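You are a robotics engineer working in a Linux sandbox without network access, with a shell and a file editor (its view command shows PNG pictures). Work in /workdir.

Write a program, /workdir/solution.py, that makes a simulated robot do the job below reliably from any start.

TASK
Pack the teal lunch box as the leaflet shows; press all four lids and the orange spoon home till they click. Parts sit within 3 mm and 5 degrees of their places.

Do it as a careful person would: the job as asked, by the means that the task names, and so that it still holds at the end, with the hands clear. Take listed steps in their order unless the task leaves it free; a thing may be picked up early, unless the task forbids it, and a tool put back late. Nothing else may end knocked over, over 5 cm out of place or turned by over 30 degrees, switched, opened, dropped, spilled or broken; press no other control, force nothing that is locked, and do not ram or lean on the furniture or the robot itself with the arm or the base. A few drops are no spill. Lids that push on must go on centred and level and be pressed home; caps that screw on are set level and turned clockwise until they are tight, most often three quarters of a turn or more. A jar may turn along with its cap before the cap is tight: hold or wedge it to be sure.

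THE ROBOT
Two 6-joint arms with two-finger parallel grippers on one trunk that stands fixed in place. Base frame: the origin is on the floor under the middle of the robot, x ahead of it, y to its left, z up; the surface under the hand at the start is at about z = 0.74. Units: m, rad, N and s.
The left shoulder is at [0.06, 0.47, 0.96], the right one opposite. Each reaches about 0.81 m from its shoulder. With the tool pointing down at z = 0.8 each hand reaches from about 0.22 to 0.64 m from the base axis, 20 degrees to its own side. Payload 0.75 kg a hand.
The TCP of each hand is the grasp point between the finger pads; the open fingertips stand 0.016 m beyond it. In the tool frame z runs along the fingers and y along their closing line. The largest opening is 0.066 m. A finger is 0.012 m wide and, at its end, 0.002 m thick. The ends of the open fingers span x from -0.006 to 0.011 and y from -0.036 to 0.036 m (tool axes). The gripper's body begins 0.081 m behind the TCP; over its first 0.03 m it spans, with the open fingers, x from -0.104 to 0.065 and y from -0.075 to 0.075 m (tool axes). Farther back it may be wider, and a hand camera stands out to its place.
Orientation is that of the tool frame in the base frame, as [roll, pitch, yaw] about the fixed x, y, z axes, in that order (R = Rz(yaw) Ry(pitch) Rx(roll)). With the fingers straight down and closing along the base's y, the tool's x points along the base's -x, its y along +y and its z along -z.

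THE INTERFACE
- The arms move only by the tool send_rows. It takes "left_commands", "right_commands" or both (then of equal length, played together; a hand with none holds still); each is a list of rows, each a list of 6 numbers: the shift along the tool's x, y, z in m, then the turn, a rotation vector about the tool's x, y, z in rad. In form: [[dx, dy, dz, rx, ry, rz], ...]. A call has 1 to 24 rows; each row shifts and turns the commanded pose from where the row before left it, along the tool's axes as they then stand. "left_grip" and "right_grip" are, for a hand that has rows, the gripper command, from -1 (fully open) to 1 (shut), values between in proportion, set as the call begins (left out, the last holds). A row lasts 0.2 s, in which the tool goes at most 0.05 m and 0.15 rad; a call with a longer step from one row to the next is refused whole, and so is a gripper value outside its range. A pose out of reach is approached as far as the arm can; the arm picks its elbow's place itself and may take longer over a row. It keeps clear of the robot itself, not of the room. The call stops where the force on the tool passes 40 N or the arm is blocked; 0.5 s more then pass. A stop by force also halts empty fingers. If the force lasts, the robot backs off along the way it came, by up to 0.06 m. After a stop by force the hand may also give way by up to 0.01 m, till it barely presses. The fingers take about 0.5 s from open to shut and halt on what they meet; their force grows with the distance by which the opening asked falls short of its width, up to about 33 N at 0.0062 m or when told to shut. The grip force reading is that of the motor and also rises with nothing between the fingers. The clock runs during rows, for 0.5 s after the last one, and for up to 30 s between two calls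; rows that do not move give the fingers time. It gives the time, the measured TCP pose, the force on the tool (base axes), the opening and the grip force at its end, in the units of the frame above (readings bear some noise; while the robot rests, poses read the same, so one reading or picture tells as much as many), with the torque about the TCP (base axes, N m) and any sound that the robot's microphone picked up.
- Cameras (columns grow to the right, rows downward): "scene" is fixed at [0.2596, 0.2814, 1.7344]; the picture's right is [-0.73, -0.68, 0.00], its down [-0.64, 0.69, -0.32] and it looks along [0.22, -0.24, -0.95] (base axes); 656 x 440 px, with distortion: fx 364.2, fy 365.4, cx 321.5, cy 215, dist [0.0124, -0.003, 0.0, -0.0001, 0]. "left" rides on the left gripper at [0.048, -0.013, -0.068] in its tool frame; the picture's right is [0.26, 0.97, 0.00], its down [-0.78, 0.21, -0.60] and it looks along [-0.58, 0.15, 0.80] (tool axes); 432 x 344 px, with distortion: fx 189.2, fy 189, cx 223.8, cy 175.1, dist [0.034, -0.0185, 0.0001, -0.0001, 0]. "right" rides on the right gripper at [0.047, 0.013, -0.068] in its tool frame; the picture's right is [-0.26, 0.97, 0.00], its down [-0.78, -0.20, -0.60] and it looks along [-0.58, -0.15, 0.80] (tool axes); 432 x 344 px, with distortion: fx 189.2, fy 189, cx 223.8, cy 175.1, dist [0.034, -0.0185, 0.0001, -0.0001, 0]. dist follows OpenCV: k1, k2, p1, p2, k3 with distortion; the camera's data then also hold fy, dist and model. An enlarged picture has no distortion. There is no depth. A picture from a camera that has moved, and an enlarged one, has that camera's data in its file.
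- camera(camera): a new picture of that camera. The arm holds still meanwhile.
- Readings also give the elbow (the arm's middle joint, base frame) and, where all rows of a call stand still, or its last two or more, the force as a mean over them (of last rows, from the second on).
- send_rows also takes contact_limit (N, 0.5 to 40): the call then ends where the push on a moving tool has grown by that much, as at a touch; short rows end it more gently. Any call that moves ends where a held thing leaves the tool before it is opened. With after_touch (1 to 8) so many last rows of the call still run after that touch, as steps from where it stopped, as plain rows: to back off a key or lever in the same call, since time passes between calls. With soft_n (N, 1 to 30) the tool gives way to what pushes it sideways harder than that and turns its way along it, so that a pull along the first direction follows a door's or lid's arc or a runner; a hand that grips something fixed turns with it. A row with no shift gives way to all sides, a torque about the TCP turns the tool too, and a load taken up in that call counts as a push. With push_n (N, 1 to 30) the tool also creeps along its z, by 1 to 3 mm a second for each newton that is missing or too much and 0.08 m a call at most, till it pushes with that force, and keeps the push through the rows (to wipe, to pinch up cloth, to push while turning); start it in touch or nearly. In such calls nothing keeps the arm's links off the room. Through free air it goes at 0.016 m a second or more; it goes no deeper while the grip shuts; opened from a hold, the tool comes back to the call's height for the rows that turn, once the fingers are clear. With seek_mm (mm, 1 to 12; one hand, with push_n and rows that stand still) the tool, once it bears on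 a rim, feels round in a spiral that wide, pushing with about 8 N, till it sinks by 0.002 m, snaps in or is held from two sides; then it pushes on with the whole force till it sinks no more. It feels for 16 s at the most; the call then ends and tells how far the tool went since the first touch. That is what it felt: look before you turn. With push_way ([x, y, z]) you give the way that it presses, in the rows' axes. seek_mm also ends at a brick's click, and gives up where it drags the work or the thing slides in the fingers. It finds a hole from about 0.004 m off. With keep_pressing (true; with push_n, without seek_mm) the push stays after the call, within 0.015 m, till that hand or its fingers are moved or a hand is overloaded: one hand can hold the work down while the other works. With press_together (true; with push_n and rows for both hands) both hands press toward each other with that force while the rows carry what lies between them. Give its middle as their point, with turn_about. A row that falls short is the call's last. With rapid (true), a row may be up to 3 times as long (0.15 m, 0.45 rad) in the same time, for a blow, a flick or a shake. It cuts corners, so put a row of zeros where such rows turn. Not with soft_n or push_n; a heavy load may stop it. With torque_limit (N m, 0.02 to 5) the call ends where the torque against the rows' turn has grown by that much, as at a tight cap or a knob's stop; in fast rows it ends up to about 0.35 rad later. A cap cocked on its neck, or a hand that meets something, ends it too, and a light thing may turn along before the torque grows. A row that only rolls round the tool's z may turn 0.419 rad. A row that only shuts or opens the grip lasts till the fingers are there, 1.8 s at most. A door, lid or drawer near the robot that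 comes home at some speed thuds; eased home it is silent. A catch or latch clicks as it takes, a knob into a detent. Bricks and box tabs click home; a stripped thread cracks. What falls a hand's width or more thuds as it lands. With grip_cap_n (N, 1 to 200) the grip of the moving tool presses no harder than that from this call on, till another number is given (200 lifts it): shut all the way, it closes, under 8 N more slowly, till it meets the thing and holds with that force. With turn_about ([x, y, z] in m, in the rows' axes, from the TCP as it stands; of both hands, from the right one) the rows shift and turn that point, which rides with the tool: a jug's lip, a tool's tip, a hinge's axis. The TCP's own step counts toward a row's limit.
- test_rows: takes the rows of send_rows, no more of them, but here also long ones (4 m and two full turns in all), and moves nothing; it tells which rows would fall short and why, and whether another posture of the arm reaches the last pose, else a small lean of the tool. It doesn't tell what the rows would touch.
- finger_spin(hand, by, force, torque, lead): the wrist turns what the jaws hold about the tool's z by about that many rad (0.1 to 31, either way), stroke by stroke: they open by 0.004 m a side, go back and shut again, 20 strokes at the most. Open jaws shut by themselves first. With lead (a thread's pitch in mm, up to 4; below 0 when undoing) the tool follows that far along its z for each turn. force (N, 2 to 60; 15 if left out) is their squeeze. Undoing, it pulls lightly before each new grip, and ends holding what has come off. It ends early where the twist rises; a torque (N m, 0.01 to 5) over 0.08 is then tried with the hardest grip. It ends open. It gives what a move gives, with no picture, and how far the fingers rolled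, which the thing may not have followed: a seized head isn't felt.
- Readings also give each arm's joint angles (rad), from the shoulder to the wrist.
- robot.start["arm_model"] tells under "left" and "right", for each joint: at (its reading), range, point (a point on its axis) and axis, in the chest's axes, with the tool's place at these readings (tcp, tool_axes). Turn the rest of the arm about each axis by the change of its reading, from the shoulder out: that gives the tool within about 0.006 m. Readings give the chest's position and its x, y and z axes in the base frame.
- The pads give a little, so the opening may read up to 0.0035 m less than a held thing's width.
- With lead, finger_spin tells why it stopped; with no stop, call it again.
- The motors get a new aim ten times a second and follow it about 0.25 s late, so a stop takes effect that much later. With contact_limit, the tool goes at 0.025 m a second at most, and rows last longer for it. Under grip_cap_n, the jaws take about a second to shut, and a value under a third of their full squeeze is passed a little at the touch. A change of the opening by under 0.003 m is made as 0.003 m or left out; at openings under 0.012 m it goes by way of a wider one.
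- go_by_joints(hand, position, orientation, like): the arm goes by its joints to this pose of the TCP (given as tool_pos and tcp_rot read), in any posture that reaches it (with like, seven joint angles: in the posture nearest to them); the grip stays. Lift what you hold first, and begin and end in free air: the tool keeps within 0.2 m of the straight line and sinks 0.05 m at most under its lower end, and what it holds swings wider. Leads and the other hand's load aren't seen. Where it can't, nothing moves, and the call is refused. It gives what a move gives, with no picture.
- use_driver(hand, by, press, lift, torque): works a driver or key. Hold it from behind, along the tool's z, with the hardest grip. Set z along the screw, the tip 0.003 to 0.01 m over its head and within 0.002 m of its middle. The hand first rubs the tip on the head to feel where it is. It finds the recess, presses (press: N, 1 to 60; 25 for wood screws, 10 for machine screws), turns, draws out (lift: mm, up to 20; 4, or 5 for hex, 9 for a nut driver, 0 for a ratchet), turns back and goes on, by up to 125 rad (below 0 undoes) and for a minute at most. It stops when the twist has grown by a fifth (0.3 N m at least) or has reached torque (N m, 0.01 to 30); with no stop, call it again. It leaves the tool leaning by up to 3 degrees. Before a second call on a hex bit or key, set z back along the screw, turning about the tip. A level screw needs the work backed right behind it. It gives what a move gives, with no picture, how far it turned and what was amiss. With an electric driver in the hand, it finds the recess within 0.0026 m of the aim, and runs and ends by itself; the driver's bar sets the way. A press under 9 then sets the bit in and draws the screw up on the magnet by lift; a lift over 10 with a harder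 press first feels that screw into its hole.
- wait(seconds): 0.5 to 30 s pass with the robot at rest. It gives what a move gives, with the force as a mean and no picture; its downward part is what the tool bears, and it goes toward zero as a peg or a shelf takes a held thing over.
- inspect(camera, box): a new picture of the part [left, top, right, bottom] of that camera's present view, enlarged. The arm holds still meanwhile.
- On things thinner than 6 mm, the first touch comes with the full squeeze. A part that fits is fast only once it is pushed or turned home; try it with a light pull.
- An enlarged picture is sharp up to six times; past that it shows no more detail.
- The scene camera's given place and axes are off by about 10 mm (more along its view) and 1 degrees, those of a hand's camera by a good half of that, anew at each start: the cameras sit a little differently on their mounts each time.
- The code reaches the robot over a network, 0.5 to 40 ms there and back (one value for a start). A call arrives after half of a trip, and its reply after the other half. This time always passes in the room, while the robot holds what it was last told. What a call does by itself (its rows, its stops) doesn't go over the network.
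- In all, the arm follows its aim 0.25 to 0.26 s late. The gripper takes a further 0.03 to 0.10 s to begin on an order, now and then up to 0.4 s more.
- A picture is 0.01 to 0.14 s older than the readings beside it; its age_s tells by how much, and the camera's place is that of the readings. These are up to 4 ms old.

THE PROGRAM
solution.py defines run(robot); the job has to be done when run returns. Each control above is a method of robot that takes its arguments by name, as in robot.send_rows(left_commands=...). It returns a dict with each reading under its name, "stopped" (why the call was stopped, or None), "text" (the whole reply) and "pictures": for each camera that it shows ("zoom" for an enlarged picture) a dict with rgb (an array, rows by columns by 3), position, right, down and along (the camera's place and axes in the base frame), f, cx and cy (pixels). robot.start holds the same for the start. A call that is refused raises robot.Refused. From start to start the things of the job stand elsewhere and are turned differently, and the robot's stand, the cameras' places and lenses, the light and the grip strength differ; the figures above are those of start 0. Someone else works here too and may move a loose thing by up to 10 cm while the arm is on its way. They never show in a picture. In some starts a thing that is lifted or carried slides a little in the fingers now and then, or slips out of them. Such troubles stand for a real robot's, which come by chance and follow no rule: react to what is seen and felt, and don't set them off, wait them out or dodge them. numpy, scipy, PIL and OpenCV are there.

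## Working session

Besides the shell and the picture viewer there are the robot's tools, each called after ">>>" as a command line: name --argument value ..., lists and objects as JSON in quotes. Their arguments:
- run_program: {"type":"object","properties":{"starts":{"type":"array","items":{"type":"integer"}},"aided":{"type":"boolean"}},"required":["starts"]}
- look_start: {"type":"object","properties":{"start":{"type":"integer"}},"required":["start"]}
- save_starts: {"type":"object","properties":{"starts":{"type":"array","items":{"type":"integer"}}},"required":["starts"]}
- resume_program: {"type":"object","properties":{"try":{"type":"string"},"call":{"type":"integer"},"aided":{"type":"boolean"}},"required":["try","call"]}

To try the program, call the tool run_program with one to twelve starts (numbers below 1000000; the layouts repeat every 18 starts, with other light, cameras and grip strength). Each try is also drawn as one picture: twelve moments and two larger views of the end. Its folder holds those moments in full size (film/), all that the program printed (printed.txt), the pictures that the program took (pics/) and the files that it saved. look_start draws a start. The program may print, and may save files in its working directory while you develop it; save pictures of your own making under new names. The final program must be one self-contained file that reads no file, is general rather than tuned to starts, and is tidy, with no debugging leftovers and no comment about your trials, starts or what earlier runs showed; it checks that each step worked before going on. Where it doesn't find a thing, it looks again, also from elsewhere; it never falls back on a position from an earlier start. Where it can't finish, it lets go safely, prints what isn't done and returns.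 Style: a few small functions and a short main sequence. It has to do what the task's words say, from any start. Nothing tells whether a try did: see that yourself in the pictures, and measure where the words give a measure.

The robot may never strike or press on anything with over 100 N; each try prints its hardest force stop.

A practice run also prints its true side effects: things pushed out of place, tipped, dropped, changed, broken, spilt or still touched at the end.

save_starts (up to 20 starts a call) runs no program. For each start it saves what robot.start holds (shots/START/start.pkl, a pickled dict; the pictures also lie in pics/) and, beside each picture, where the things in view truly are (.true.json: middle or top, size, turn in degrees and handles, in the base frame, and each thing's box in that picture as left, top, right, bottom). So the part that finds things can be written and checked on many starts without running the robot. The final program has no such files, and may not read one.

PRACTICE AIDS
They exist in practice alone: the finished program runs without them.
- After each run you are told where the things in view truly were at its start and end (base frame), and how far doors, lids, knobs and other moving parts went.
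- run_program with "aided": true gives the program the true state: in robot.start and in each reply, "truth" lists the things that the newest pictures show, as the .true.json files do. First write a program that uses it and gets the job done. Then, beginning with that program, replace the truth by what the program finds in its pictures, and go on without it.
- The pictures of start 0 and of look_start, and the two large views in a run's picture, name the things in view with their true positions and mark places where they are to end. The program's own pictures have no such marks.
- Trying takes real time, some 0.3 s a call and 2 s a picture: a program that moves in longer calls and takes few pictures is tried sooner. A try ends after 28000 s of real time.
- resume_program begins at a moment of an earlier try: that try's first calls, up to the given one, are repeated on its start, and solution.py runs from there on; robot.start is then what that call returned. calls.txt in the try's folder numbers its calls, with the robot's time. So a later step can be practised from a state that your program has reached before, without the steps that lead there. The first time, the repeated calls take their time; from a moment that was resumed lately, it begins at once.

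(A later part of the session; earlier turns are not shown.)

>>> run_program --starts '[116,106,112,111,120,107,114,117,123,115,119,122]' --aided true

```text
start 116: the program ran to its end; ended at 1846 s after 981 calls; force stops 0; side effects: none; picture: runs/026_start116/film.png
truly, at the start (base frame, m): teal lunch box middle [0.531, 0.094, 0.769], turned -101.0 degrees; long divider middle [0.551, -0.193, 0.767], turned -92.0 degrees; short divider middle [0.61, -0.135, 0.767], turned -92.0 degrees; short divider middle [0.606, -0.255, 0.767], turned -92.0 degrees; green guacamole pot middle [0.629, 0.272, 0.764], turned -72.0 degrees; red salsa pot middle [0.611, 0.432, 0.764], turned 0.0 degrees; yellow queso pot middle [0.611, 0.356, 0.764], turned 0.0 degrees; foil burrito middle [0.439, 0.416, 0.762], turned 98.0 degrees; foil burrito middle [0.352, 0.363, 0.762], turned -135.0 degrees; blue ice pack middle [0.356, 0.287, 0.766], turned 0.0 degrees; mandarin middle [0.443, 0.288, 0.762], turned 0.0 degrees; green pot lid middle [0.527, 0.356, 0.749], turned 0.0 degrees; red pot lid middle [0.527, 0.28, 0.749], turned 0.0 degrees; yellow pot lid middle [0.527, 0.432, 0.749], turned 0.0 degrees; lunch box lid middle [0.388, -0.186, 0.757], turned -92.0 degrees; orange spoon middle [0.507, -0.191, 0.749], turned -92.0 degrees
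truly, at the end (base frame, m): teal lunch box middle [0.374, 0.072, 0.769], turned -87.0 degrees; green guacamole pot middle [0.416, 0.144, 0.764], turned -35.0 degrees; red salsa pot middle [0.42, 0.075, 0.764], turned -8.0 degrees; yellow queso pot middle [0.424, 0.006, 0.764], turned -13.0 degrees; foil burrito middle [0.361, 0.122, 0.762], turned 93.0 degrees; foil burrito middle [0.318, 0.122, 0.762], turned 93.0 degrees; blue ice pack middle [0.342, 0.048, 0.766], turned 3.0 degrees; mandarin middle [0.346, -0.004, 0.762], turned -111.0 degrees; green pot lid middle [0.416, 0.144, 0.782], turned 38.0 degrees; red pot lid middle [0.42, 0.075, 0.783], turned 17.0 degrees; yellow pot lid middle [0.424, 0.006, 0.782], turned -71.0 degrees; lunch box lid middle [0.374, 0.072, 0.806], turned -87.0 degrees; orange spoon middle [0.326, 0.049, 0.807], turned -87.0 degrees; grey drying tray middle [0.479, -0.19, 0.749], turned -92.0 degrees; bamboo tray middle [0.481, 0.356, 0.745], turned -90.0 degrees

start 106: the program ran to its end; ended at 783 s after 407 calls; force stops 0; side effects: none; picture: runs/026_start106/film.png
truly, at the start (base frame, m): teal lunch box middle [0.475, 0.145, 0.769], turned -90.0 degrees; long divider middle [0.522, -0.129, 0.767], turned -91.0 degrees; short divider middle [0.58, -0.07, 0.767], turned -91.0 degrees; short divider middle [0.577, -0.19, 0.767], turned -91.0 degrees; green guacamole pot middle [0.594, 0.323, 0.764], turned 1.0 degrees; red salsa pot middle [0.591, 0.475, 0.764], turned 1.0 degrees; yellow queso pot middle [0.592, 0.399, 0.764], turned 1.0 degrees; foil burrito middle [0.422, 0.441, 0.762], turned -89.0 degrees; foil burrito middle [0.347, 0.44, 0.762], turned -89.0 degrees; blue ice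 pack middle [0.339, 0.327, 0.766], turned 1.0 degrees; mandarin middle [0.426, 0.328, 0.762], turned 1.0 degrees; green pot lid middle [0.508, 0.398, 0.749], turned 1.0 degrees; red pot lid middle [0.51, 0.322, 0.749], turned 1.0 degrees; yellow pot lid middle [0.507, 0.474, 0.749], turned 1.0 degrees; lunch box lid middle [0.359, -0.125, 0.757], turned -91.0 degrees; orange spoon middle [0.478, -0.128, 0.749], turned -91.0 degrees
truly, at the end (base frame, m): teal lunch box middle [0.366, 0.143, 0.769], turned -78.0 degrees; long divider middle [0.376, 0.144, 0.767], turned -78.0 degrees; short divider middle [0.577, -0.072, 0.767], turned -91.0 degrees; short divider middle [0.335, 0.13, 0.767], turned -168.0 degrees; green guacamole pot middle [0.594, 0.323, 0.764], turned 1.0 degrees; red salsa pot middle [0.591, 0.475, 0.764], turned 1.0 degrees; yellow queso pot middle [0.592, 0.399, 0.764], turned 1.0 degrees; foil burrito middle [0.422, 0.441, 0.762], turned -89.0 degrees; foil burrito middle [0.347, 0.44, 0.762], turned -89.0 degrees; blue ice pack middle [0.339, 0.327, 0.766], turned 1.0 degrees; mandarin middle [0.426, 0.328, 0.762], turned 1.0 degrees; green pot lid middle [0.508, 0.398, 0.749], turned 1.0 degrees; red pot lid middle [0.51, 0.322, 0.749], turned 1.0 degrees; yellow pot lid middle [0.507, 0.474, 0.749], turned 1.0 degrees; lunch box lid middle [0.357, -0.126, 0.757], turned -91.0 degrees; orange spoon middle [0.491, -0.073, 0.749], turned -91.0 degrees

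start 112: the program ran to its end; ended at 1693 s after 921 calls; force stops 0; side effects: none; picture: runs/026_start112/film.png
truly, at the start (base frame, m): teal lunch box middle [0.501, 0.148, 0.769], turned -34.0 degrees; long divider middle [0.498, -0.137, 0.767], turned -89.0 degrees; short divider middle [0.553, -0.076, 0.767], turned -89.0 degrees; short divider middle [0.556, -0.196, 0.767], turned -89.0 degrees; green guacamole pot middle [0.587, 0.34, 0.764], turned -4.0 degrees; red salsa pot middle [0.588, 0.488, 0.764], turned 21.0 degrees; yellow queso pot middle [0.57, 0.41, 0.764], turned 0.0 degrees; foil burrito middle [0.4, 0.455, 0.762], turned -90.0 degrees; foil burrito middle [0.325, 0.455, 0.762], turned -90.0 degrees; blue ice pack middle [0.315, 0.342, 0.766], turned 0.0 degrees; mandarin middle [0.402, 0.342, 0.762], turned 0.0 degrees; green pot lid middle [0.486, 0.41, 0.749], turned 0.0 degrees; red pot lid middle [0.486, 0.334, 0.749], turned 0.0 degrees; yellow pot lid middle [0.486, 0.486, 0.749], turned 0.0 degrees; lunch box lid middle [0.335, -0.141, 0.757], turned -89.0 degrees; orange spoon middle [0.454, -0.139, 0.749], turned -89.0 degrees
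truly, at the end (base frame, m): teal lunch box middle [0.333, 0.119, 0.769], turned -80.0 degrees; long divider middle [0.344, 0.12, 0.767], turned -80.0 degrees; short divider middle [0.308, 0.076, 0.767], turned -171.0 degrees; short divider middle [0.303, 0.108, 0.767], turned -171.0 degrees; green guacamole pot middle [0.367, 0.195, 0.764], turned 77.0 degrees; red salsa pot middle [0.378, 0.125, 0.764], turned 17.0 degrees; yellow queso pot middle [0.39, 0.057, 0.764], turned 0.0 degrees; foil burrito middle [0.313, 0.17, 0.762], turned -80.0 degrees; foil burrito middle [0.271, 0.163, 0.762], turned -80.0 degrees; blue ice pack middle [0.305, 0.091, 0.766], turned 10.0 degrees; mandarin middle [0.314, 0.039, 0.762], turned -32.0 degrees; green pot lid middle [0.367, 0.195, 0.782], turned 1.0 degrees; red pot lid middle [0.378, 0.125, 0.782], turned -75.0 degrees; yellow pot lid middle [0.39, 0.057, 0.782], turned -65.0 degrees; lunch box lid middle [0.333, 0.119, 0.806], turned -80.0 degrees; orange spoon middle [0.287, 0.091, 0.807], turned -80.0 degrees

start 111: the program ran to its end; ended at 642 s after 279 calls; force stops 0; side effects: lunch short0 on the floor; picture: runs/026_start111/film.png
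truly, at the start (base frame, m): teal lunch box middle [0.532, 0.136, 0.769], turned -93.0 degrees; long divider middle [0.57, -0.142, 0.767], turned -87.0 degrees; short divider middle [0.624, -0.079, 0.767], turned -87.0 degrees; short divider middle [0.63, -0.199, 0.767], turned -87.0 degrees; green guacamole pot middle [0.624, 0.324, 0.764], turned -1.0 degrees; red salsa pot middle [0.626, 0.475, 0.764], turned -1.0 degrees; yellow queso pot middle [0.625, 0.4, 0.764], turned -1.0 degrees; foil burrito middle [0.455, 0.447, 0.762], turned -91.0 degrees; foil burrito middle [0.38, 0.448, 0.762], turned -91.0 degrees; blue ice pack middle [0.36, 0.32, 0.766], turned -150.0 degrees; mandarin middle [0.456, 0.334, 0.762], turned -1.0 degrees; green pot lid middle [0.541, 0.401, 0.749], turned -1.0 degrees; red pot lid middle [0.54, 0.325, 0.749], turned -1.0 degrees; yellow pot lid middle [0.542, 0.477, 0.749], turned -1.0 degrees; lunch box lid middle [0.408, -0.15, 0.757], turned -87.0 degrees; orange spoon middle [0.526, -0.144, 0.749], turned -87.0 degrees
truly, at the end (base frame, m): teal lunch box middle [0.386, 0.107, 0.769], turned -87.0 degrees; long divider middle [0.396, 0.108, 0.767], turned -87.0 degrees; short divider middle [0.089, -0.319, 0.001], turned 49.0 degrees; short divider middle [0.354, 0.1, 0.767], turned -176.0 degrees; green guacamole pot middle [0.624, 0.324, 0.764], turned -1.0 degrees; red salsa pot middle [0.626, 0.475, 0.764], turned -1.0 degrees; yellow queso pot middle [0.625, 0.4, 0.764], turned -1.0 degrees; foil burrito middle [0.455, 0.447, 0.762], turned -91.0 degrees; foil burrito middle [0.38, 0.448, 0.762], turned -91.0 degrees; blue ice pack middle [0.36, 0.32, 0.766], turned -150.0 degrees; mandarin middle [0.456, 0.334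, 0.762], turned -1.0 degrees; green pot lid middle [0.541, 0.401, 0.749], turned -1.0 degrees; red pot lid middle [0.54, 0.325, 0.749], turned -1.0 degrees; yellow pot lid middle [0.542, 0.477, 0.749], turned -1.0 degrees; lunch box lid middle [0.412, -0.178, 0.757], turned -86.0 degrees; orange spoon middle [0.517, -0.172, 0.749], turned -96.0 degrees

start 120: the program ran to its end; ended at 1588 s after 865 calls; force stops 0; side effects: none; picture: runs/026_start120/film.png
truly, at the start (base frame, m): teal lunch box middle [0.475, 0.045, 0.769], turned -90.0 degrees; long divider middle [0.502, -0.233, 0.767], turned -87.0 degrees; short divider middle [0.555, -0.17, 0.767], turned -87.0 degrees; short divider middle [0.562, -0.289, 0.767], turned -87.0 degrees; green guacamole pot middle [0.576, 0.226, 0.764], turned 0.0 degrees; red salsa pot middle [0.577, 0.378, 0.764], turned 0.0 degrees; yellow queso pot middle [0.576, 0.302, 0.764], turned 0.0 degrees; foil burrito middle [0.424, 0.341, 0.762], turned -83.0 degrees; foil burrito middle [0.312, 0.321, 0.762], turned 120.0 degrees; blue ice pack middle [0.321, 0.236, 0.766], turned 0.0 degrees; mandarin middle [0.408, 0.235, 0.762], turned 0.0 degrees; green pot lid middle [0.492, 0.303, 0.749], turned 0.0 degrees; red pot lid middle [0.492, 0.227, 0.749], turned 0.0 degrees; yellow pot lid middle [0.493, 0.379, 0.749], turned 0.0 degrees; lunch box lid middle [0.339, -0.243, 0.757], turned -87.0 degrees; orange spoon middle [0.458, -0.236, 0.749], turned -87.0 degrees
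truly, at the end (base frame, m): teal lunch box middle [0.327, 0.022, 0.769], turned -89.0 degrees; long divider middle [0.338, 0.023, 0.767], turned -89.0 degrees; green guacamole pot middle [0.372, 0.093, 0.764], turned 49.0 degrees; red salsa pot middle [0.372, 0.023, 0.764], turned -11.0 degrees; yellow queso pot middle [0.373, -0.048, 0.764], turned -26.0 degrees; foil burrito middle [0.314, 0.074, 0.762], turned -89.0 degrees; foil burrito middle [0.272, 0.073, 0.762], turned 91.0 degrees; blue ice pack middle [0.295, -0.002, 0.766], turned 1.0 degrees; mandarin middle [0.296, -0.053, 0.762], turned -85.0 degrees; green pot lid middle [0.372, 0.093, 0.782], turned -4.0 degrees; red pot lid middle [0.372, 0.023, 0.782], turned 20.0 degrees; lunch box lid middle [0.327, 0.022, 0.806], turned -89.0 degrees; orange spoon middle [0.277, 0.001, 0.807], turned -89.0 degrees; grey drying tray middle [0.424, -0.238, 0.749], turned -87.0 degrees; bamboo tray middle [0.446, 0.303, 0.745], turned -90.0 degrees

start 107: the program ran to its end; ended at 1382 s after 820 calls; force stops 0; side effects: none; picture: runs/026_start107/film.png
truly, at the start (base frame, m): teal lunch box middle [0.48, 0.041, 0.769], turned 14.0 degrees; long divider middle [0.501, -0.239, 0.767], turned -91.0 degrees; short divider middle [0.559, -0.18, 0.767], turned -91.0 degrees; short divider middle [0.556, -0.3, 0.767], turned -91.0 degrees; green guacamole pot middle [0.577, 0.218, 0.764], turned -1.0 degrees; red salsa pot middle [0.578, 0.37, 0.764], turned -1.0 degrees; yellow queso pot middle [0.578, 0.294, 0.764], turned -1.0 degrees; foil burrito middle [0.419, 0.35, 0.762], turned -100.0 degrees; foil burrito middle [0.329, 0.39, 0.762], turned -179.0 degrees; blue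 ice pack middle [0.322, 0.228, 0.766], turned -1.0 degrees; mandarin middle [0.409, 0.227, 0.762], turned -1.0 degrees; green pot lid middle [0.494, 0.294, 0.749], turned -1.0 degrees; red pot lid middle [0.493, 0.218, 0.749], turned -1.0 degrees; yellow pot lid middle [0.494, 0.37, 0.749], turned -1.0 degrees; lunch box lid middle [0.338, -0.235, 0.757], turned -91.0 degrees; orange spoon middle [0.457, -0.238, 0.749], turned -91.0 degrees
truly, at the end (base frame, m): teal lunch box middle [0.372, 0.053, 0.769], turned -1.0 degrees; green guacamole pot middle [0.303, 0.1, 0.764], turned -77.0 degrees; red salsa pot middle [0.373, 0.099, 0.764], turned -75.0 degrees; yellow queso pot middle [0.443, 0.098, 0.764], turned -59.0 degrees; foil burrito middle [0.318, 0.043, 0.762], turned -1.0 degrees; foil burrito middle [0.317, 0.0, 0.762], turned 180.0 degrees; blue ice pack middle [0.393, 0.02, 0.766], turned -92.0 degrees; mandarin middle [0.445, 0.02, 0.762], turned -2.0 degrees; green pot lid middle [0.303, 0.1, 0.782], turned -47.0 degrees; red pot lid middle [0.373, 0.099, 0.782], turned 5.0 degrees; yellow pot lid middle [0.443, 0.098, 0.782], turned -62.0 degrees; lunch box lid middle [0.372, 0.053, 0.806], turned -1.0 degrees; orange spoon middle [0.391, 0.003, 0.807], turned -1.0 degrees; grey drying tray middle [0.423, -0.237, 0.749], turned -91.0 degrees; bamboo tray middle [0.448, 0.295, 0.745], turned -91.0 degrees

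start 114: the program ran to its end; ended at 1656 s after 896 calls; force stops 0; side effects: none; picture: runs/026_start114/film.png
truly, at the start (base frame, m): teal lunch box middle [0.475, -0.005, 0.769], turned -90.0 degrees; long divider middle [0.52, -0.29, 0.767], turned -94.0 degrees; short divider middle [0.581, -0.234, 0.767], turned -94.0 degrees; short divider middle [0.573, -0.354, 0.767], turned -94.0 degrees; green guacamole pot middle [0.587, 0.172, 0.764], turned -136.0 degrees; red salsa pot middle [0.57, 0.336, 0.764], turned 0.0 degrees; yellow queso pot middle [0.57, 0.26, 0.764], turned 0.0 degrees; foil burrito middle [0.4, 0.305, 0.762], turned -90.0 degrees; foil burrito middle [0.302, 0.302, 0.762], turned -114.0 degrees; blue ice pack middle [0.315, 0.192, 0.766], turned 0.0 degrees; mandarin middle [0.402, 0.192, 0.762], turned 0.0 degrees; green pot lid middle [0.486, 0.26, 0.749], turned 0.0 degrees; red pot lid middle [0.486, 0.184, 0.749], turned 0.0 degrees; yellow pot lid middle [0.486, 0.336, 0.749], turned 0.0 degrees; lunch box lid middle [0.358, -0.278, 0.757], turned -94.0 degrees; orange spoon middle [0.476, -0.287, 0.749], turned -94.0 degrees
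truly, at the end (base frame, m): teal lunch box middle [0.361, 0.006, 0.769], turned -102.0 degrees; long divider middle [0.371, 0.003, 0.767], turned -102.0 degrees; green guacamole pot middle [0.42, 0.064, 0.764], turned -100.0 degrees; red salsa pot middle [0.406, -0.003, 0.764], turned -11.0 degrees; yellow queso pot middle [0.39, -0.072, 0.764], turned 18.0 degrees; foil burrito middle [0.361, 0.059, 0.762], turned -102.0 degrees; foil burrito middle [0.32, 0.069, 0.762], turned -102.0 degrees; blue ice pack middle [0.326, -0.009, 0.766], turned -12.0 degrees; mandarin middle [0.315, -0.06, 0.762], turned -13.0 degrees; green pot lid middle [0.42, 0.064, 0.782], turned -127.0 degrees; red pot lid middle [0.406, -0.003, 0.782], turned 18.0 degrees; lunch box lid middle [0.361, 0.006, 0.806], turned -102.0 degrees; orange spoon middle [0.308, -0.004, 0.807], turned -102.0 degrees; bamboo tray middle [0.44, 0.26, 0.745], turned -90.0 degrees; grey drying tray middle [0.443, -0.285, 0.749], turned -94.0 degrees

start 117: the program ran to its end; ended at 1824 s after 960 calls; force stops 0; side effects: none; picture: runs/026_start117/film.png
truly, at the start (base frame, m): teal lunch box middle [0.483, 0.003, 0.769], turned -92.0 degrees; long divider middle [0.52, -0.293, 0.767], turned -92.0 degrees; short divider middle [0.579, -0.235, 0.767], turned -92.0 degrees; short divider middle [0.575, -0.355, 0.767], turned -92.0 degrees; green guacamole pot middle [0.576, 0.175, 0.764], turned -1.0 degrees; red salsa pot middle [0.579, 0.327, 0.764], turned -1.0 degrees; yellow queso pot middle [0.578, 0.251, 0.764], turned -1.0 degrees; foil burrito middle [0.409, 0.3, 0.762], turned -91.0 degrees; foil burrito middle [0.316, 0.274, 0.762], turned -126.0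 degrees; blue ice pack middle [0.322, 0.188, 0.766], turned -1.0 degrees; mandarin middle [0.409, 0.187, 0.762], turned -1.0 degrees; green pot lid middle [0.494, 0.253, 0.749], turned -1.0 degrees; red pot lid middle [0.492, 0.177, 0.749], turned -1.0 degrees; yellow pot lid middle [0.495, 0.329, 0.749], turned -1.0 degrees; lunch box lid middle [0.357, -0.288, 0.757], turned -92.0 degrees; orange spoon middle [0.476, -0.292, 0.749], turned -92.0 degrees
truly, at the end (base frame, m): teal lunch box middle [0.345, 0.005, 0.769], turned -94.0 degrees; long divider middle [0.355, 0.004, 0.767], turned -94.0 degrees; green guacamole pot middle [0.395, 0.071, 0.764], turned 42.0 degrees; red salsa pot middle [0.391, 0.002, 0.764], turned -21.0 degrees; yellow queso pot middle [0.385, -0.068, 0.764], turned -4.0 degrees; foil burrito middle [0.338, 0.058, 0.762], turned -94.0 degrees; foil burrito middle [0.297, 0.062, 0.762], turned -94.0 degrees; blue ice pack middle [0.31, -0.015, 0.766], turned 176.0 degrees; mandarin middle [0.308, -0.067, 0.762], turned -65.0 degrees; green pot lid middle [0.395, 0.071, 0.782], turned 13.0 degrees; red pot lid middle [0.391, 0.002, 0.782], turned 24.0 degrees; yellow pot lid middle [0.385, -0.068, 0.782], turned 41.0 degrees; lunch box lid middle [0.345, 0.005, 0.806], turned -94.0 degrees; orange spoon middle [0.293, -0.011, 0.807], turned -94.0 degrees; bamboo tray middle [0.448, 0.254, 0.745], turned -91.0 degrees; grey drying tray middle [0.443, -0.29, 0.749], turned -92.0 degrees

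start 123: the program ran to its end; ended at 1538 s after 861 calls; force stops 0; side effects: none; picture: runs/026_start123/film.png
truly, at the start (base frame, m): teal lunch box middle [0.492, -0.014, 0.769], turned 169.0 degrees; long divider middle [0.511, -0.294, 0.767], turned -96.0 degrees; short divider middle [0.574, -0.241, 0.767], turned -96.0 degrees; short divider middle [0.561, -0.36, 0.767], turned -96.0 degrees; green guacamole pot middle [0.563, 0.171, 0.764], turned 2.0 degrees; red salsa pot middle [0.57, 0.328, 0.764], turned 169.0 degrees; yellow queso pot middle [0.56, 0.247, 0.764], turned 2.0 degrees; foil burrito middle [0.381, 0.265, 0.762], turned 145.0 degrees; foil burrito middle [0.279, 0.266, 0.762], turned 85.0 degrees; blue ice pack middle [0.307, 0.17, 0.766], turned 2.0 degrees; mandarin middle [0.394, 0.173, 0.762], turned 2.0 degrees; green pot lid middle [0.476, 0.244, 0.749], turned 2.0 degrees; red pot lid middle [0.479, 0.168, 0.749], turned 2.0 degrees; yellow pot lid middle [0.473, 0.32, 0.749], turned 2.0 degrees; lunch box lid middle [0.349, -0.277, 0.757], turned -96.0 degrees; orange spoon middle [0.467, -0.29, 0.749], turned -96.0 degrees
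truly, at the end (base frame, m): teal lunch box middle [0.393, 0.024, 0.769], turned -173.0 degrees; long divider middle [0.394, 0.014, 0.767], turned -173.0 degrees; green guacamole pot middle [0.468, -0.012, 0.764], turned -37.0 degrees; red salsa pot middle [0.399, -0.021, 0.764], turned 118.0 degrees; yellow queso pot middle [0.329, -0.028, 0.764], turned -84.0 degrees; foil burrito middle [0.444, 0.042, 0.762], turned 6.0 degrees; foil burrito middle [0.439, 0.083, 0.762], turned -173.0 degrees; blue ice pack middle [0.368, 0.053, 0.766], turned -83.0 degrees; mandarin middle [0.314, 0.048, 0.762], turned 23.0 degrees; green pot lid middle [0.468, -0.012, 0.782], turned -79.0 degrees; red pot lid middle [0.399, -0.021, 0.782], turned -3.0 degrees; lunch box lid middle [0.393, 0.024, 0.806], turned -174.0 degrees; orange spoon middle [0.367, 0.072, 0.807], turned -174.0 degrees; bamboo tray middle [0.43, 0.242, 0.745], turned -88.0 degrees; grey drying tray middle [0.434, -0.286, 0.749], turned -96.0 degrees

start 115: the program ran to its end; ended at 1357 s after 756 calls; force stops 0; side effects: none; picture: runs/026_start115/film.png
truly, at the start (base frame, m): teal lunch box middle [0.47, -0.015, 0.769], turned 19.0 degrees; long divider middle [0.524, -0.283, 0.767], turned -87.0 degrees; short divider middle [0.578, -0.221, 0.767], turned -87.0 degrees; short divider middle [0.583, -0.341, 0.767], turned -87.0 degrees; green guacamole pot middle [0.573, 0.176, 0.764], turned 5.0 degrees; red salsa pot middle [0.561, 0.328, 0.764], turned 5.0 degrees; yellow queso pot middle [0.567, 0.252, 0.764], turned 5.0 degrees; foil burrito middle [0.394, 0.283, 0.762], turned -85.0 degrees; foil burrito middle [0.319, 0.277, 0.762], turned -85.0 degrees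; blue ice pack middle [0.308, 0.171, 0.766], turned -32.0 degrees; mandarin middle [0.405, 0.171, 0.762], turned 5.0 degrees; green pot lid middle [0.484, 0.245, 0.749], turned 5.0 degrees; red pot lid middle [0.49, 0.169, 0.749], turned 5.0 degrees; yellow pot lid middle [0.478, 0.321, 0.749], turned 5.0 degrees; lunch box lid middle [0.361, -0.291, 0.757], turned -87.0 degrees; orange spoon middle [0.48, -0.286, 0.749], turned -87.0 degrees
truly, at the end (base frame, m): teal lunch box middle [0.382, 0.031, 0.769], turned 5.0 degrees; green guacamole pot middle [0.31, 0.07, 0.764], turned -94.0 degrees; red salsa pot middle [0.379, 0.077, 0.764], turned 10.0 degrees; yellow queso pot middle [0.448, 0.081, 0.764], turned -53.0 degrees; foil burrito middle [0.33, 0.015, 0.762], turned 5.0 degrees; foil burrito middle [0.332, -0.029, 0.762], turned -175.0 degrees; blue ice pack middle [0.407, -0.001, 0.766], turned -86.0 degrees; mandarin middle [0.459, 0.005, 0.762], turned 83.0 degrees; green pot lid middle [0.31, 0.07, 0.782], turned -61.0 degrees; red pot lid middle [0.379, 0.077, 0.782], turned 27.0 degrees; yellow pot lid middle [0.448, 0.081, 0.782], turned 9.0 degrees; lunch box lid middle [0.382, 0.031, 0.806], turned 4.0 degrees; orange spoon middle [0.406, -0.017, 0.807], turned 4.0 degrees; bamboo tray middle [0.438, 0.242, 0.745], turned -86.0 degrees; grey drying tray middle [0.446, -0.287, 0.749], turned -87.0 degrees

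start 119: the program ran to its end; ended at 1086 s after 629 calls; force stops 0; side effects: none; picture: runs/026_start119/film.png
truly, at the start (base frame, m): teal lunch box middle [0.475, 0.015, 0.769], turned -3.0 degrees; long divider middle [0.504, -0.286, 0.767], turned -92.0 degrees; short divider middle [0.562, -0.228, 0.767], turned -92.0 degrees; short divider middle [0.558, -0.348, 0.767], turned -92.0 degrees; green guacamole pot middle [0.57, 0.184, 0.764], turned 0.0 degrees; red salsa pot middle [0.569, 0.345, 0.764], turned 122.0 degrees; yellow queso pot middle [0.57, 0.26, 0.764], turned 0.0 degrees; foil burrito middle [0.4, 0.305, 0.762], turned -90.0 degrees; foil burrito middle [0.325, 0.305, 0.762], turned -90.0 degrees; blue ice pack middle [0.315, 0.192, 0.766], turned 0.0 degrees; mandarin middle [0.402, 0.192, 0.762], turned 0.0 degrees; green pot lid middle [0.486, 0.26, 0.749], turned 0.0 degrees; red pot lid middle [0.486, 0.184, 0.749], turned 0.0 degrees; yellow pot lid middle [0.486, 0.336, 0.749], turned 0.0 degrees; lunch box lid middle [0.341, -0.28, 0.757], turned -92.0 degrees; orange spoon middle [0.459, -0.285, 0.749], turned -92.0 degrees
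truly, at the end (base frame, m): teal lunch box middle [0.356, 0.05, 0.769], turned -3.0 degrees; long divider middle [0.356, 0.061, 0.767], turned -3.0 degrees; short divider middle [0.392, 0.016, 0.767], turned -93.0 degrees; short divider middle [0.36, 0.017, 0.767], turned -93.0 degrees; green guacamole pot middle [0.288, 0.098, 0.764], turned -80.0 degrees; red salsa pot middle [0.357, 0.094, 0.764], turned 47.0 degrees; yellow queso pot middle [0.427, 0.092, 0.764], turned -61.0 degrees; foil burrito middle [0.399, 0.305, 0.762], turned -90.0 degrees; foil burrito middle [0.3, -0.001, 0.762], turned -3.0 degrees; blue ice pack middle [0.315, 0.192, 0.766], turned 0.0 degrees; mandarin middle [0.402, 0.192, 0.762], turned 0.0 degrees; green pot lid middle [0.288, 0.098, 0.782], turned -93.0 degrees; red pot lid middle [0.357, 0.094, 0.782], turned 16.0 degrees; yellow pot lid middle [0.427, 0.092, 0.782], turned -4.0 degrees; lunch box lid middle [0.342, -0.28, 0.757], turned -92.0 degrees; orange spoon middle [0.461, -0.285, 0.749], turned -92.0 degrees

start 122: the program ran to its end; ended at 1470 s after 820 calls; force stops 0; side effects: none; picture: runs/026_start122/film.png
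truly, at the start (base frame, m): teal lunch box middle [0.486, -0.003, 0.769], turned 170.0 degrees; long divider middle [0.519, -0.284, 0.767], turned -89.0 degrees; short divider middle [0.574, -0.223, 0.767], turned -89.0 degrees; short divider middle [0.577, -0.343, 0.767], turned -89.0 degrees; green guacamole pot middle [0.565, 0.172, 0.764], turned 3.0 degrees; red salsa pot middle [0.581, 0.336, 0.764], turned 0.0 degrees; yellow queso pot middle [0.581, 0.26, 0.764], turned 0.0 degrees; foil burrito middle [0.411, 0.305, 0.762], turned -90.0 degrees; foil burrito middle [0.336, 0.305, 0.762], turned -90.0 degrees; blue ice pack middle [0.326, 0.192, 0.766], turned 0.0 degrees; mandarin middle [0.413, 0.192, 0.762], turned 0.0 degrees; green pot lid middle [0.497, 0.26, 0.749], turned 0.0 degrees; red pot lid middle [0.497, 0.184, 0.749], turned 0.0 degrees; yellow pot lid middle [0.497, 0.336, 0.749], turned 0.0 degrees; lunch box lid middle [0.356, -0.288, 0.757], turned -89.0 degrees; orange spoon middle [0.475, -0.286, 0.749], turned -89.0 degrees
truly, at the end (base frame, m): teal lunch box middle [0.366, -0.006, 0.769], turned -180.0 degrees; green guacamole pot middle [0.437, -0.05, 0.764], turned -40.0 degrees; red salsa pot middle [0.368, -0.05, 0.764], turned -49.0 degrees; yellow queso pot middle [0.298, -0.051, 0.764], turned -93.0 degrees; foil burrito middle [0.419, 0.005, 0.762], turned 0.0 degrees; foil burrito middle [0.418, 0.048, 0.762], turned 0.0 degrees; blue ice pack middle [0.343, 0.027, 0.766], turned -89.0 degrees; mandarin middle [0.29, 0.026, 0.762], turned 2.0 degrees; green pot lid middle [0.437, -0.05, 0.782], turned 17.0 degrees; red pot lid middle [0.368, -0.051, 0.783], turned 17.0 degrees; yellow pot lid middle [0.298,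 -0.051, 0.782], turned -5.0 degrees; lunch box lid middle [0.366, -0.006, 0.806], turned -180.0 degrees; orange spoon middle [0.346, 0.044, 0.807], turned -180.0 degrees; bamboo tray middle [0.451, 0.26, 0.745], turned -90.0 degrees; grey drying tray middle [0.44, -0.286, 0.749], turned -88.0 degrees
```

```bash
cd /workdir; ./judge 026 | cut -c1-220; cat > tr <<'EOF'
#!/bin/bash
# tr RUN : troubles of each start
cd /workdir; for d in runs/$1_start*; do echo "== $(basename $d) $(tail -1 $d/log.txt | cut -d']' -f1)] $(grep -E "TROUBLE|Traceback" $d/log.txt | sed -E 's/^\[([0-9]+) [0-9]+ [0-9]+\] TROUBLE/\1/; s/the (left|right) arm was stopped: stopped in row [0-9]+ \((left|right) hand\)://; s/; the commanded.*//' | cut -c1-100 | awk -F': ' '{printf "%s|%s; ", $1, (NF>1?$NF:"")}' | sed -E 's/the (foil burrito|short divider|long divider|lunch box lid|blue ice pack|mandarin|orange spoon|[a-z]+ pot lid|[a-z]+ [a-z]+ pot) //g' | cut -c1-${2:-900})"; done
EOF
chmod +x tr; ./tr 026
```

```text
026_start106 BAD short divider1 [177.  137.5] z0 yaw89 t0; green guacamole pot0 [-108.   74.] z0 yaw0 t0; red salsa pot0 [-330.   71.] z0 yaw0 t0; yellow queso pot0 [-324.   72.] z0 yaw0 t0; green pot lid0 [-183.  -12.] 
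026_start107 ok  burr(-0.9,0.3)=0.9 burr(-0.6,-0.1)=0.6 pack(-0.4,-0.1)=0.4 mand(-1.6,0.8)=1.8
026_start111 BAD short divider1 [171.9 135.6] z0 yaw-84 t0; green guacamole pot0 [-122.6   37. ] z0 yaw0 t0; red salsa pot0 [-343.5   31.1] z0 yaw0 t0; yellow queso pot0 [-338.5   34.1] z0 yaw0 t0; green pot lid0 [-195.1
026_start112 ok  burr(-0.9,0.9)=1.3 burr(-0.5,-0.0)=0.5 pack(0.7,0.1)=0.7 mand(0.3,-0.1)=0.3
026_start114 ok  burr(0.1,1.1)=1.1 burr(1.4,-0.2)=1.4 pack(-0.1,1.4)=1.4 mand(-1.1,1.2)=1.6
026_start115 ok  burr(-1.8,-1.1)=2.2 burr(0.0,-0.6)=0.6 pack(0.1,-1.6)=1.6 mand(-0.8,-0.1)=0.8
026_start116 ok  pot(-1.5,1.5)=2.1 lid(-1.5,1.5)=2.1 burr(0.3,1.0)=1.0 burr(2.6,0.4)=2.6 pack(0.3,-0.7)=0.8 mand(-0.8,0.6)=1.0
026_start117 ok  burr(-0.3,2.4)=2.5 burr(0.8,0.1)=0.8 pack(0.4,-1.0)=1.1 mand(-0.8,0.6)=1.0
026_start119 BAD foil burrito1 [-36.9 296.5] z0 yaw-87 t0; blue ice pack0 [-191.   200.9] z0 yaw-87 t0; mandarin0 [-157.4  205.4] z0 yaw0 t0; lunch box lid0 [-118.4 -301.6] z-49 yaw-89 t0; orange spoon0 [ -20.8 -250.4] z
026_start120 ok  burr(1.2,0.2)=1.3 burr(1.0,-1.3)=1.6 pack(1.4,0.1)=1.4 mand(-0.8,0.2)=0.8
026_start122 ok  pot(-2.0,-1.0)=2.2 burr(1.2,0.3)=1.2 burr(0.2,-0.2)=0.3 pack(1.0,-0.5)=1.1 mand(0.8,0.5)=0.9
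026_start123 ok  burr(0.4,1.3)=1.4 burr(0.4,-0.9)=0.9 pack(-0.7,0.7)=1.0 mand(0.3,-0.9)=1.0
== 026_start106 [408 783 948] 152 short divider|did not go down on to its seat; 206 short divider|the fingers did not get down to the short divider; 218 short divider|is not where it was; 242 short divider|is not where it was; 263 short divider|is not where it was; 281 short divider|is not where it was; 297 short divider|is not where it was; 314 short divider|is not where it was; 335 short divider|is not where it was; 348 short divider|is not where it was; 365 short divider|is not where it was; 387 short divider|is not where it was; 406 short divider|is not where it was; 406 Giving up|could not be packed.; 408 Not done|short divider, green guacamole pot, red salsa pot, yellow queso pot, green pot lid, re; 
== 026_start107 [821 1382 1911] 544 foil burrito|lay against something, and has to be laid flat first; 821 The lunch box is packed and closed.|; 
== 026_start111 [280 642 851] 188 short divider|the right hand does not get to where it should; 192 short divider|its place can't be reached as it is held; 202 short divider|its place can't be reached as it is held; 211 short divider|its place can't be reached as it is held; 214 short divider|its place can't be reached as it is held; 217 short divider|its place can't be reached as it is held; 220 short divider|its place can't be reached as it is held; 223 short divider|its place can't be reached as it is held; 226 short divider|its place can't be reached as it is held; 229 short divider|its place can't be reached as it is held; 232 short divider|its place can't be reached as it is held; 235 short divider|its place can't be reached as it is held; 235 Giving up|could not be packed.; 280 Not done|short divider, green guacamole pot, red salsa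 pot, yellow queso pot, green pot lid, re; 
== 026_start112 [922 1692 2325] 82 long divider|did not go down on to its seat; 822 lunch box lid|did not go down on to its seat; 922 The lunch box is packed and closed.|; 
== 026_start114 [897 1656 2317] 26 long divider|the teal lunch box is not where it was; 349 green pot lid|did not go down on to its seat; 354 green pot lid|has slid in the fingers; 546 foil burrito|lay against something, and has to be laid flat first; 843 orange spoon|did not go down on to its seat; 859 orange spoon|did not go down on to its seat; 897 The lunch box is packed and closed.|; 
== 026_start115 [757 1357 1906] 757 Not done|foil burrito; 
== 026_start116 [982 1846 2561] 495 foil burrito|lay against something, and has to be laid flat first; 623 foil burrito|lay against something, and has to be laid flat first; 982 The lunch box is packed and closed.|; 
== 026_start117 [961 1824 2565] 193 green guacamole pot|the fingers did not get down to the green guacamole pot; 554 foil burrito|lay against something, and has to be laid flat first; 832 lunch box lid|has slid in the fingers; 925 orange spoon|did not go down on to its seat; 961 Not done|foil burrito; 
== 026_start119 [630 1086 1479] 508 foil burrito| the held thing left the tool; 518 foil burrito|no grip reaches both the thing and its place; 528 foil burrito|no grip reaches both the thing and its place; 540 foil burrito|no grip reaches both the thing and its place; 550 foil burrito|no grip reaches both the thing and its place; 562 foil burrito|no grip reaches both the thing and its place; 572 foil burrito|no grip reaches both the thing and its place; 584 foil burrito|no grip reaches both the thing and its place; 594 foil burrito|no grip reaches both the thing and its place; 606 foil burrito|no grip reaches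 both the thing and its place; 616 foil burrito|no grip reaches both the thing and its place; 628 foil burrito|no grip reaches both the thing and its place; 628 Giving up|could not be packed.; 630 Not done|foil burrito, foil burrito, blue ice pack, mandarin, lunch box lid, orange spoon; 
== 026_start120 [866 1588 2254] 364 green pot lid|did not go down on to its seat; 543 foil burrito|lay against something, and has to be laid flat first; 620 foil burrito| the held thing left the tool; 866 The lunch box is packed and closed.|; 
== 026_start122 [821 1470 2019] 455 yellow pot lid|did not go down on to its seat; 821 The lunch box is packed and closed.|; 
== 026_start123 [862 1538 2182] 445 yellow pot lid|is not where it was; 532 foil burrito|lay against something, and has to be laid flat first; 828 orange spoon|did not go down on to its seat; 862 The lunch box is packed and closed.|; 
```

```bash
cd /workdir && ./lg 026_start119 480 522 | cut -c1-220; echo; ./lg 026_start106 150 245 | cut -c1-220
```

```text
482 look l [-3.3 -0.9 -0.5 -0.2 -0.4 -0.4] tealunbox:.86/82 foibur:.86/62 foibur:.64/43
488 look l [-0.2 -0.1 0.1 0.1 0.2 0] tealunbox:.43/45 foibur:.72/57 foibur:.59/34
492 lower True [0.4 -0.6 0.2 0 0.2 0.4]
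493 grip l 0 -> 34.9 2.4
494 deliver foil burrito
494 choose_seat -> (0, np.float64(35.2)) cpu 0
497 look l [1 0.1 0.3 -0.6 0 0.9] r [-0.1 -0.1 -0.1 0 0 0] tealunbox:.77/231 foibur:.62/111
497  in box [-55.6 -47.5 75.7 1.2 0.2 0.7] tilt [2, 1] map-true [1 0.2 0.8]
497 choose_seat -> (0, np.float64(31.1)) cpu 0
504 look l [-0.2 -0.2 0 0 0 -0.2] r [0.2 0 0.3 -0.1 0.1 0.1] tealunbox:.72/188 foibur:.59/110
504  in box [-54.8 -54.4 58.2 0.1 -0.4 -0.7] tilt [2, 1] map-true [0.2 0.5 0.3]
508 !! {'stopped': 'stopped in row 18 (left hand): the held thing left the tool; the commanded pose is now the measured one', 'stopped in row 18 (left hand)': 'the held thing left the tool; the commanded pose is now the 
508 TROUBLE foil burrito: the left arm was stopped: stopped in row 18 (left hand): the held thing left the tool; the commanded pose is now the measured one
510 take_stock
512 look l [1.8 -2.3 2 0 0.1 0] tealunbox:.67/153
513 look s [0.2 0.4 -2.1 0.1 0 0] tealunbox:.95/170
514 look s [0 0 -0.1 0 0 0] tealunbox:.95/113 foibur:.68/48
515 look s [0 0.1 -3.8 0 0 0] tealunbox:.85/22
515 find_again foil burrito
518 look r [-1.5 3.4 2.9 0.2 0.7 -0.1] tealunbox:.73/84 foibur:.55/19
518 seek -> True cpu 1
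518 choose_stand -> (array([336.6, 37.2]), -3, None) cpu 0.7
518 fetch foil burrito
518 TROUBLE foil burrito: no grip reaches both the thing and its place
520 take_stock
522 look r [-0.8 1.5 -0.5 0 0.3 0.3] tealunbox:.78/152 foibur:.63/31

150 lower False [1.3 3.3 6.2 0.7 0 -0.3]
152 look l [-0.1 -0.3 0.1 0 0 0] r [-1 0.6 0.5 0.1 0 -0.3] tealunbox:.78/181 shodiv:.56/44 shodiv:.14/10
152  in box [5.1 -32.3 21.8 0.7 0.2 90.3] tilt [3, 1] map-true [-0.7 -0.8 1.9]
152 TROUBLE short divider: the short divider did not go down on to its seat
154 deliver short divider
154 choose_seat -> (0, np.float64(12.8)) cpu 0
157 look l [-0.2 0.2 -0.2 0 0 -0.1] r [0.6 -0.6 -0.6 -0.2 0 0.1] tealunbox:.77/234 shodiv:.90/84 shodiv:.19/28
157  in box [6.6 -29.9 83.3 -0.2 -0.5 89.7] tilt [3, 1] map-true [-0.7 -0.8 1.4]
157 choose_seat -> (0, np.float64(12.6)) cpu 0
162 look l [0.1 0 0 0 0 -0.1] r [-0.2 -0.3 0.1 0.1 -0.1 0] tealunbox:.83/215 shodiv:.88/84 shodiv:.33/14
162  in box [4.1 -29.6 65.7 1.7 0.9 89.6] tilt [3, 3] map-true [-0.4 -1.1 1.8]
169 look l [0 -0.1 0 0 0 -0.1] r [-0.1 0.1 -0.1 0.1 0.1 0] tealunbox:.81/209 shodiv:.89/84 shodiv:.22/14
169  in box [4.8 -31.9 57.3 -0.9 1.6 90] tilt [3, 2] map-true [0.2 -0.6 1.4]
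180 look l [0 0 0.1 0 0 0] r [0.1 -0.2 0.1 -0.1 0 -0.1] tealunbox:.80/211 shodiv:.91/84 shodiv:.20/21
180  in box [6.3 -30.8 59 0.5 0.4 89.5] tilt [3, 1] map-true [0.6 -0.9 1.1]
182 lower True [1.1 -4.7 -2.4 -0.6 0.4 -0.4]
183 wriggle [-0.7 0.6 -3.6 -0.5 0.4 -0.1]
186 lower True [-0.4 2.8 3.2 0.5 0 -0.3]
188 look l [0 -0.2 0 0 0 0] r [-0.7 0.5 0.5 0.2 0.1 -0.4] tealunbox:.79/157 shodiv:.53/41 shodiv:.36/10
188  in box [5.2 -33.3 18.9 0.4 0.4 90.5] tilt [3, 1] map-true [-0.6 -1.6 1.9]
195 look l [-0.2 0.3 0 0 0 0] r [0.8 -0.6 -0.8 0 -0.4 -0.1] tealunbox:.82/235 shodiv:.84/52 shodiv:.29/20
195 END short divider [1.6 0 0] done true [6.3 -33 -2] yaw -90 tilt [3, 0] map-true [0.7 -0.8 0.4]
195 choose_stand -> (array([379.3, 139.4]), -78, None) cpu 1.5
195 fetch short divider
195 choose_grip -> ('[16 0 33.3] [-43 -5 180]', '[-43 0 180]') cpu 0.2
198 look r [0.1 4.8 -3.2 0.4 1.2 0.9] tealunbox:.73/10 shodiv:.86/24
203 look r [-4.8 -0.2 -0.3 -0.6 2 -0.7] shodiv:.76/62
206 lower True [-6.7 -1.9 -7.1 -0.5 1.6 0.1]
206 TROUBLE short divider: the fingers did not get down to the short divider
208 choose_stand -> (array([379.3, 139.4]), -78, None) cpu 1.4
208 fetch short divider
208 choose_grip -> ('[-16 0 33.3] [-43 0 0]', '[-43 0 0]') cpu 0.2
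211 look r [-2.9 2 -3.3 0.5 0 -0.3] tealunbox:.59/13 shodiv:.50/30
218 look r [-1.2 1.7 0 0.1 -0.4 -0.1] shodiv:.33/62
218 TROUBLE short divider: the short divider is not where it was
220 take_stock
222 look r [1 -2.3 0 0.2 0.1 0.6] tealunbox:.82/143 shodiv:.75/48
223 look s [0.1 -0.1 1.5 0 0.2 -0.1] tealunbox:.97/181 shodiv:.82/51
224 look s [0 0 -0.7 0 0 0] tealunbox:.94/86
225 look s [0.1 -0.1 0.8 0 0 0] tealunbox:.91/61 shodiv:.88/37
225 find_again short divider
228 look r [-5.9 -0.8 1.5 -0.4 0 0] tealunbox:.80/51
230 look r [-0.5 0.8 -1.7 0.3 -0.3 0.2] tealunbox:.82/18
230 seek -> True cpu 1.6
230 find_again orange spoon
232 look r [-0.5 0.7 0 0.1 0.1 0.1] tealunbox:.79/159 shodiv:.89/42
235 look r [-5.4 0.1 3.4 -0.5 0 0.2] tealunbox:.79/20 shodiv:.83/19 shodiv:.50/36
235 seek -> True cpu 1.1
235 choose_stand -> (array([376.3 , 140.1]), -78, None) cpu 1.5
235 fetch short divider
235 choose_grip -> ('[16 0 33.3] [-43 0 180]', '[-43 0 180]') cpu 0.2
238 look r [-4.9 0.1 0.1 0.1 -0.5 -0.6] tealunbox:.58/13 shodiv:.62/44
242 look r [-0.8 0.3 0.3 0 -0.5 -0.1] shodiv:.38/60
242 TROUBLE short divider: the short divider is not where it was
244 take_stock
```

```bash
cd /workdir && ./lg 026_start111 100 280 | cut -c1-220 | grep -v "^2[12][0-9] "
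```

```text
104 lower True [-1 0.3 0.6 0.2 0.4 -0.3]
105 grip r 0 -> 1.8 30.2
107 deliver short divider
107 choose_seat -> (0, np.float64(5.7)) cpu 0
110 look l [-0.2 0.2 0.7 0 0 0.1] r [4.5 0.6 4.2 -2 0.5 -1] tealunbox:.78/202 shodiv:.84/83 shodiv:.09/29
110  in box [10.1 -27.1 96.2 -2.1 -1.5 88.7] tilt [0, 3] map-true [1 0.7 1.3]
110 choose_seat -> (0, np.float64(7.9)) cpu 0
116 look l [0 0 0.5 0 0 0] r [0.3 -0.6 0.1 0 -0.1 0.3] tealunbox:.75/209 shodiv:.89/87
116  in box [5.8 -30.2 66.7 1.5 0.3 90.1] tilt [0, 1] map-true [0.4 0 0.8]
120 look l [0.1 0.1 0.3 0 0 0] r [0 -0.1 0 0.1 0 0.1] tealunbox:.72/204 shodiv:.92/85
120  in box [6.2 -30.8 60.2 0 0.3 90] tilt [0, 0] map-true [1.4 0.7 1.4]
122 lower True [1.4 -2.4 -2.5 -0.7 0.6 0.2]
123 wriggle [-0.1 0.8 1.4 -0.9 0.4 0]
128 lower True [-0.4 1.5 1.6 -0.1 0.1 0.3]
130 look l [-0.2 0.1 0.1 0 0 0] r [1.4 0.1 -0.3 0 0.1 0.1] tealunbox:.75/136 shodiv:.51/33
130  in box [5.7 -31.1 11.9 -0.2 0 90.7] tilt [0, 0] map-true [0.3 1.2 1]
137 look l [0.1 0 0 0 0 0] r [-0.8 -0.2 0.5 0.2 -0.6 -0.1] tealunbox:.81/214 shodiv:.82/41 shodiv:.25/12
137 END short divider [1.7 0 0] done true [5.3 -32.3 -2] yaw -89 tilt [0, 0] map-true [1.4 1.4 0.4]
137 choose_stand -> (array([386.2, 82.5]), -87, None) cpu 1.3
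137 fetch short divider
137 choose_grip -> ('[-16 0 33.7] [-51 -10 0]', '[-51 0 0]') cpu 0.2
140 look r [0.6 6 -6.9 0 0 -0.2] shodiv:.81/32
144 look r [-0.6 -0.7 -0.6 0.3 -0.2 0.2] shodiv:.67/59
146 lower True [-1.1 1.6 -1.5 0.3 -0.4 0.3]
147 grip r 0 -> 2.1 30.5
150 deliver short divider
150 choose_seat -> (0, np.float64(11.8)) cpu 0
153 look l [-0.2 -0.2 0.2 -0.1 0.1 0] r [4.4 -1.6 -2.2 0.5 0.7 0.5] tealunbox:.80/203 shodiv:.86/39 shodiv:.46/68
153  in box [121.8 90.2 90.2 0.2 1.3 135.5] tilt [1, 0] map-true [2.1 -0.3 0.3]
153 choose_seat -> (0, np.float64(12.7)) cpu 0
188 TROUBLE short divider: the right hand does not get to where it should
192 put_back short divider
192 deliver short divider
192 TROUBLE short divider: its place can't be reached as it is held
199 put_back short divider
199 deliver short divider
199 choose_seat -> (0, np.float64(11.2)) cpu 0
202 look l [0 0.1 -0.4 0 0.1 0] r [-7.3 -4.1 0.9 1.3 -0.2 0.1] tealunbox:.76/78 shodiv:.74/30 shodiv:.11/40
202  in box [357.9 -138.4 386.4 63 -16.5 -143] tilt [20, 0] map-true [12.3 -4.4 -6.1]
202 TROUBLE short divider: its place can't be reached as it is held
232 put_back short divider
232 deliver short divider
232 TROUBLE short divider: its place can't be reached as it is held
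235 put_back short divider
235 deliver short divider
235 TROUBLE short divider: its place can't be reached as it is held
235 TROUBLE Giving up: the short divider could not be packed.
238 put_back short divider
238 deliver short divider
275 lower False [-12.4 -14.6 68.1 -3.7 -1.1 8.7]
276 !! {'heard': 'thud'} ['heard: thud']
280 look r [3.8 -5.7 -1.9 0.5 -0.5 1.5] tealunbox:.79/107 shodiv:.89/31 shodiv:.09/54
280 TROUBLE Not done: short divider, green guacamole pot, red salsa pot, yellow queso pot, green pot lid, red pot lid, yellow pot lid, foil burrito, foil burrito, blue ice pack, mandarin, lunch box lid, orange spoon
280 cpu 46.7
```

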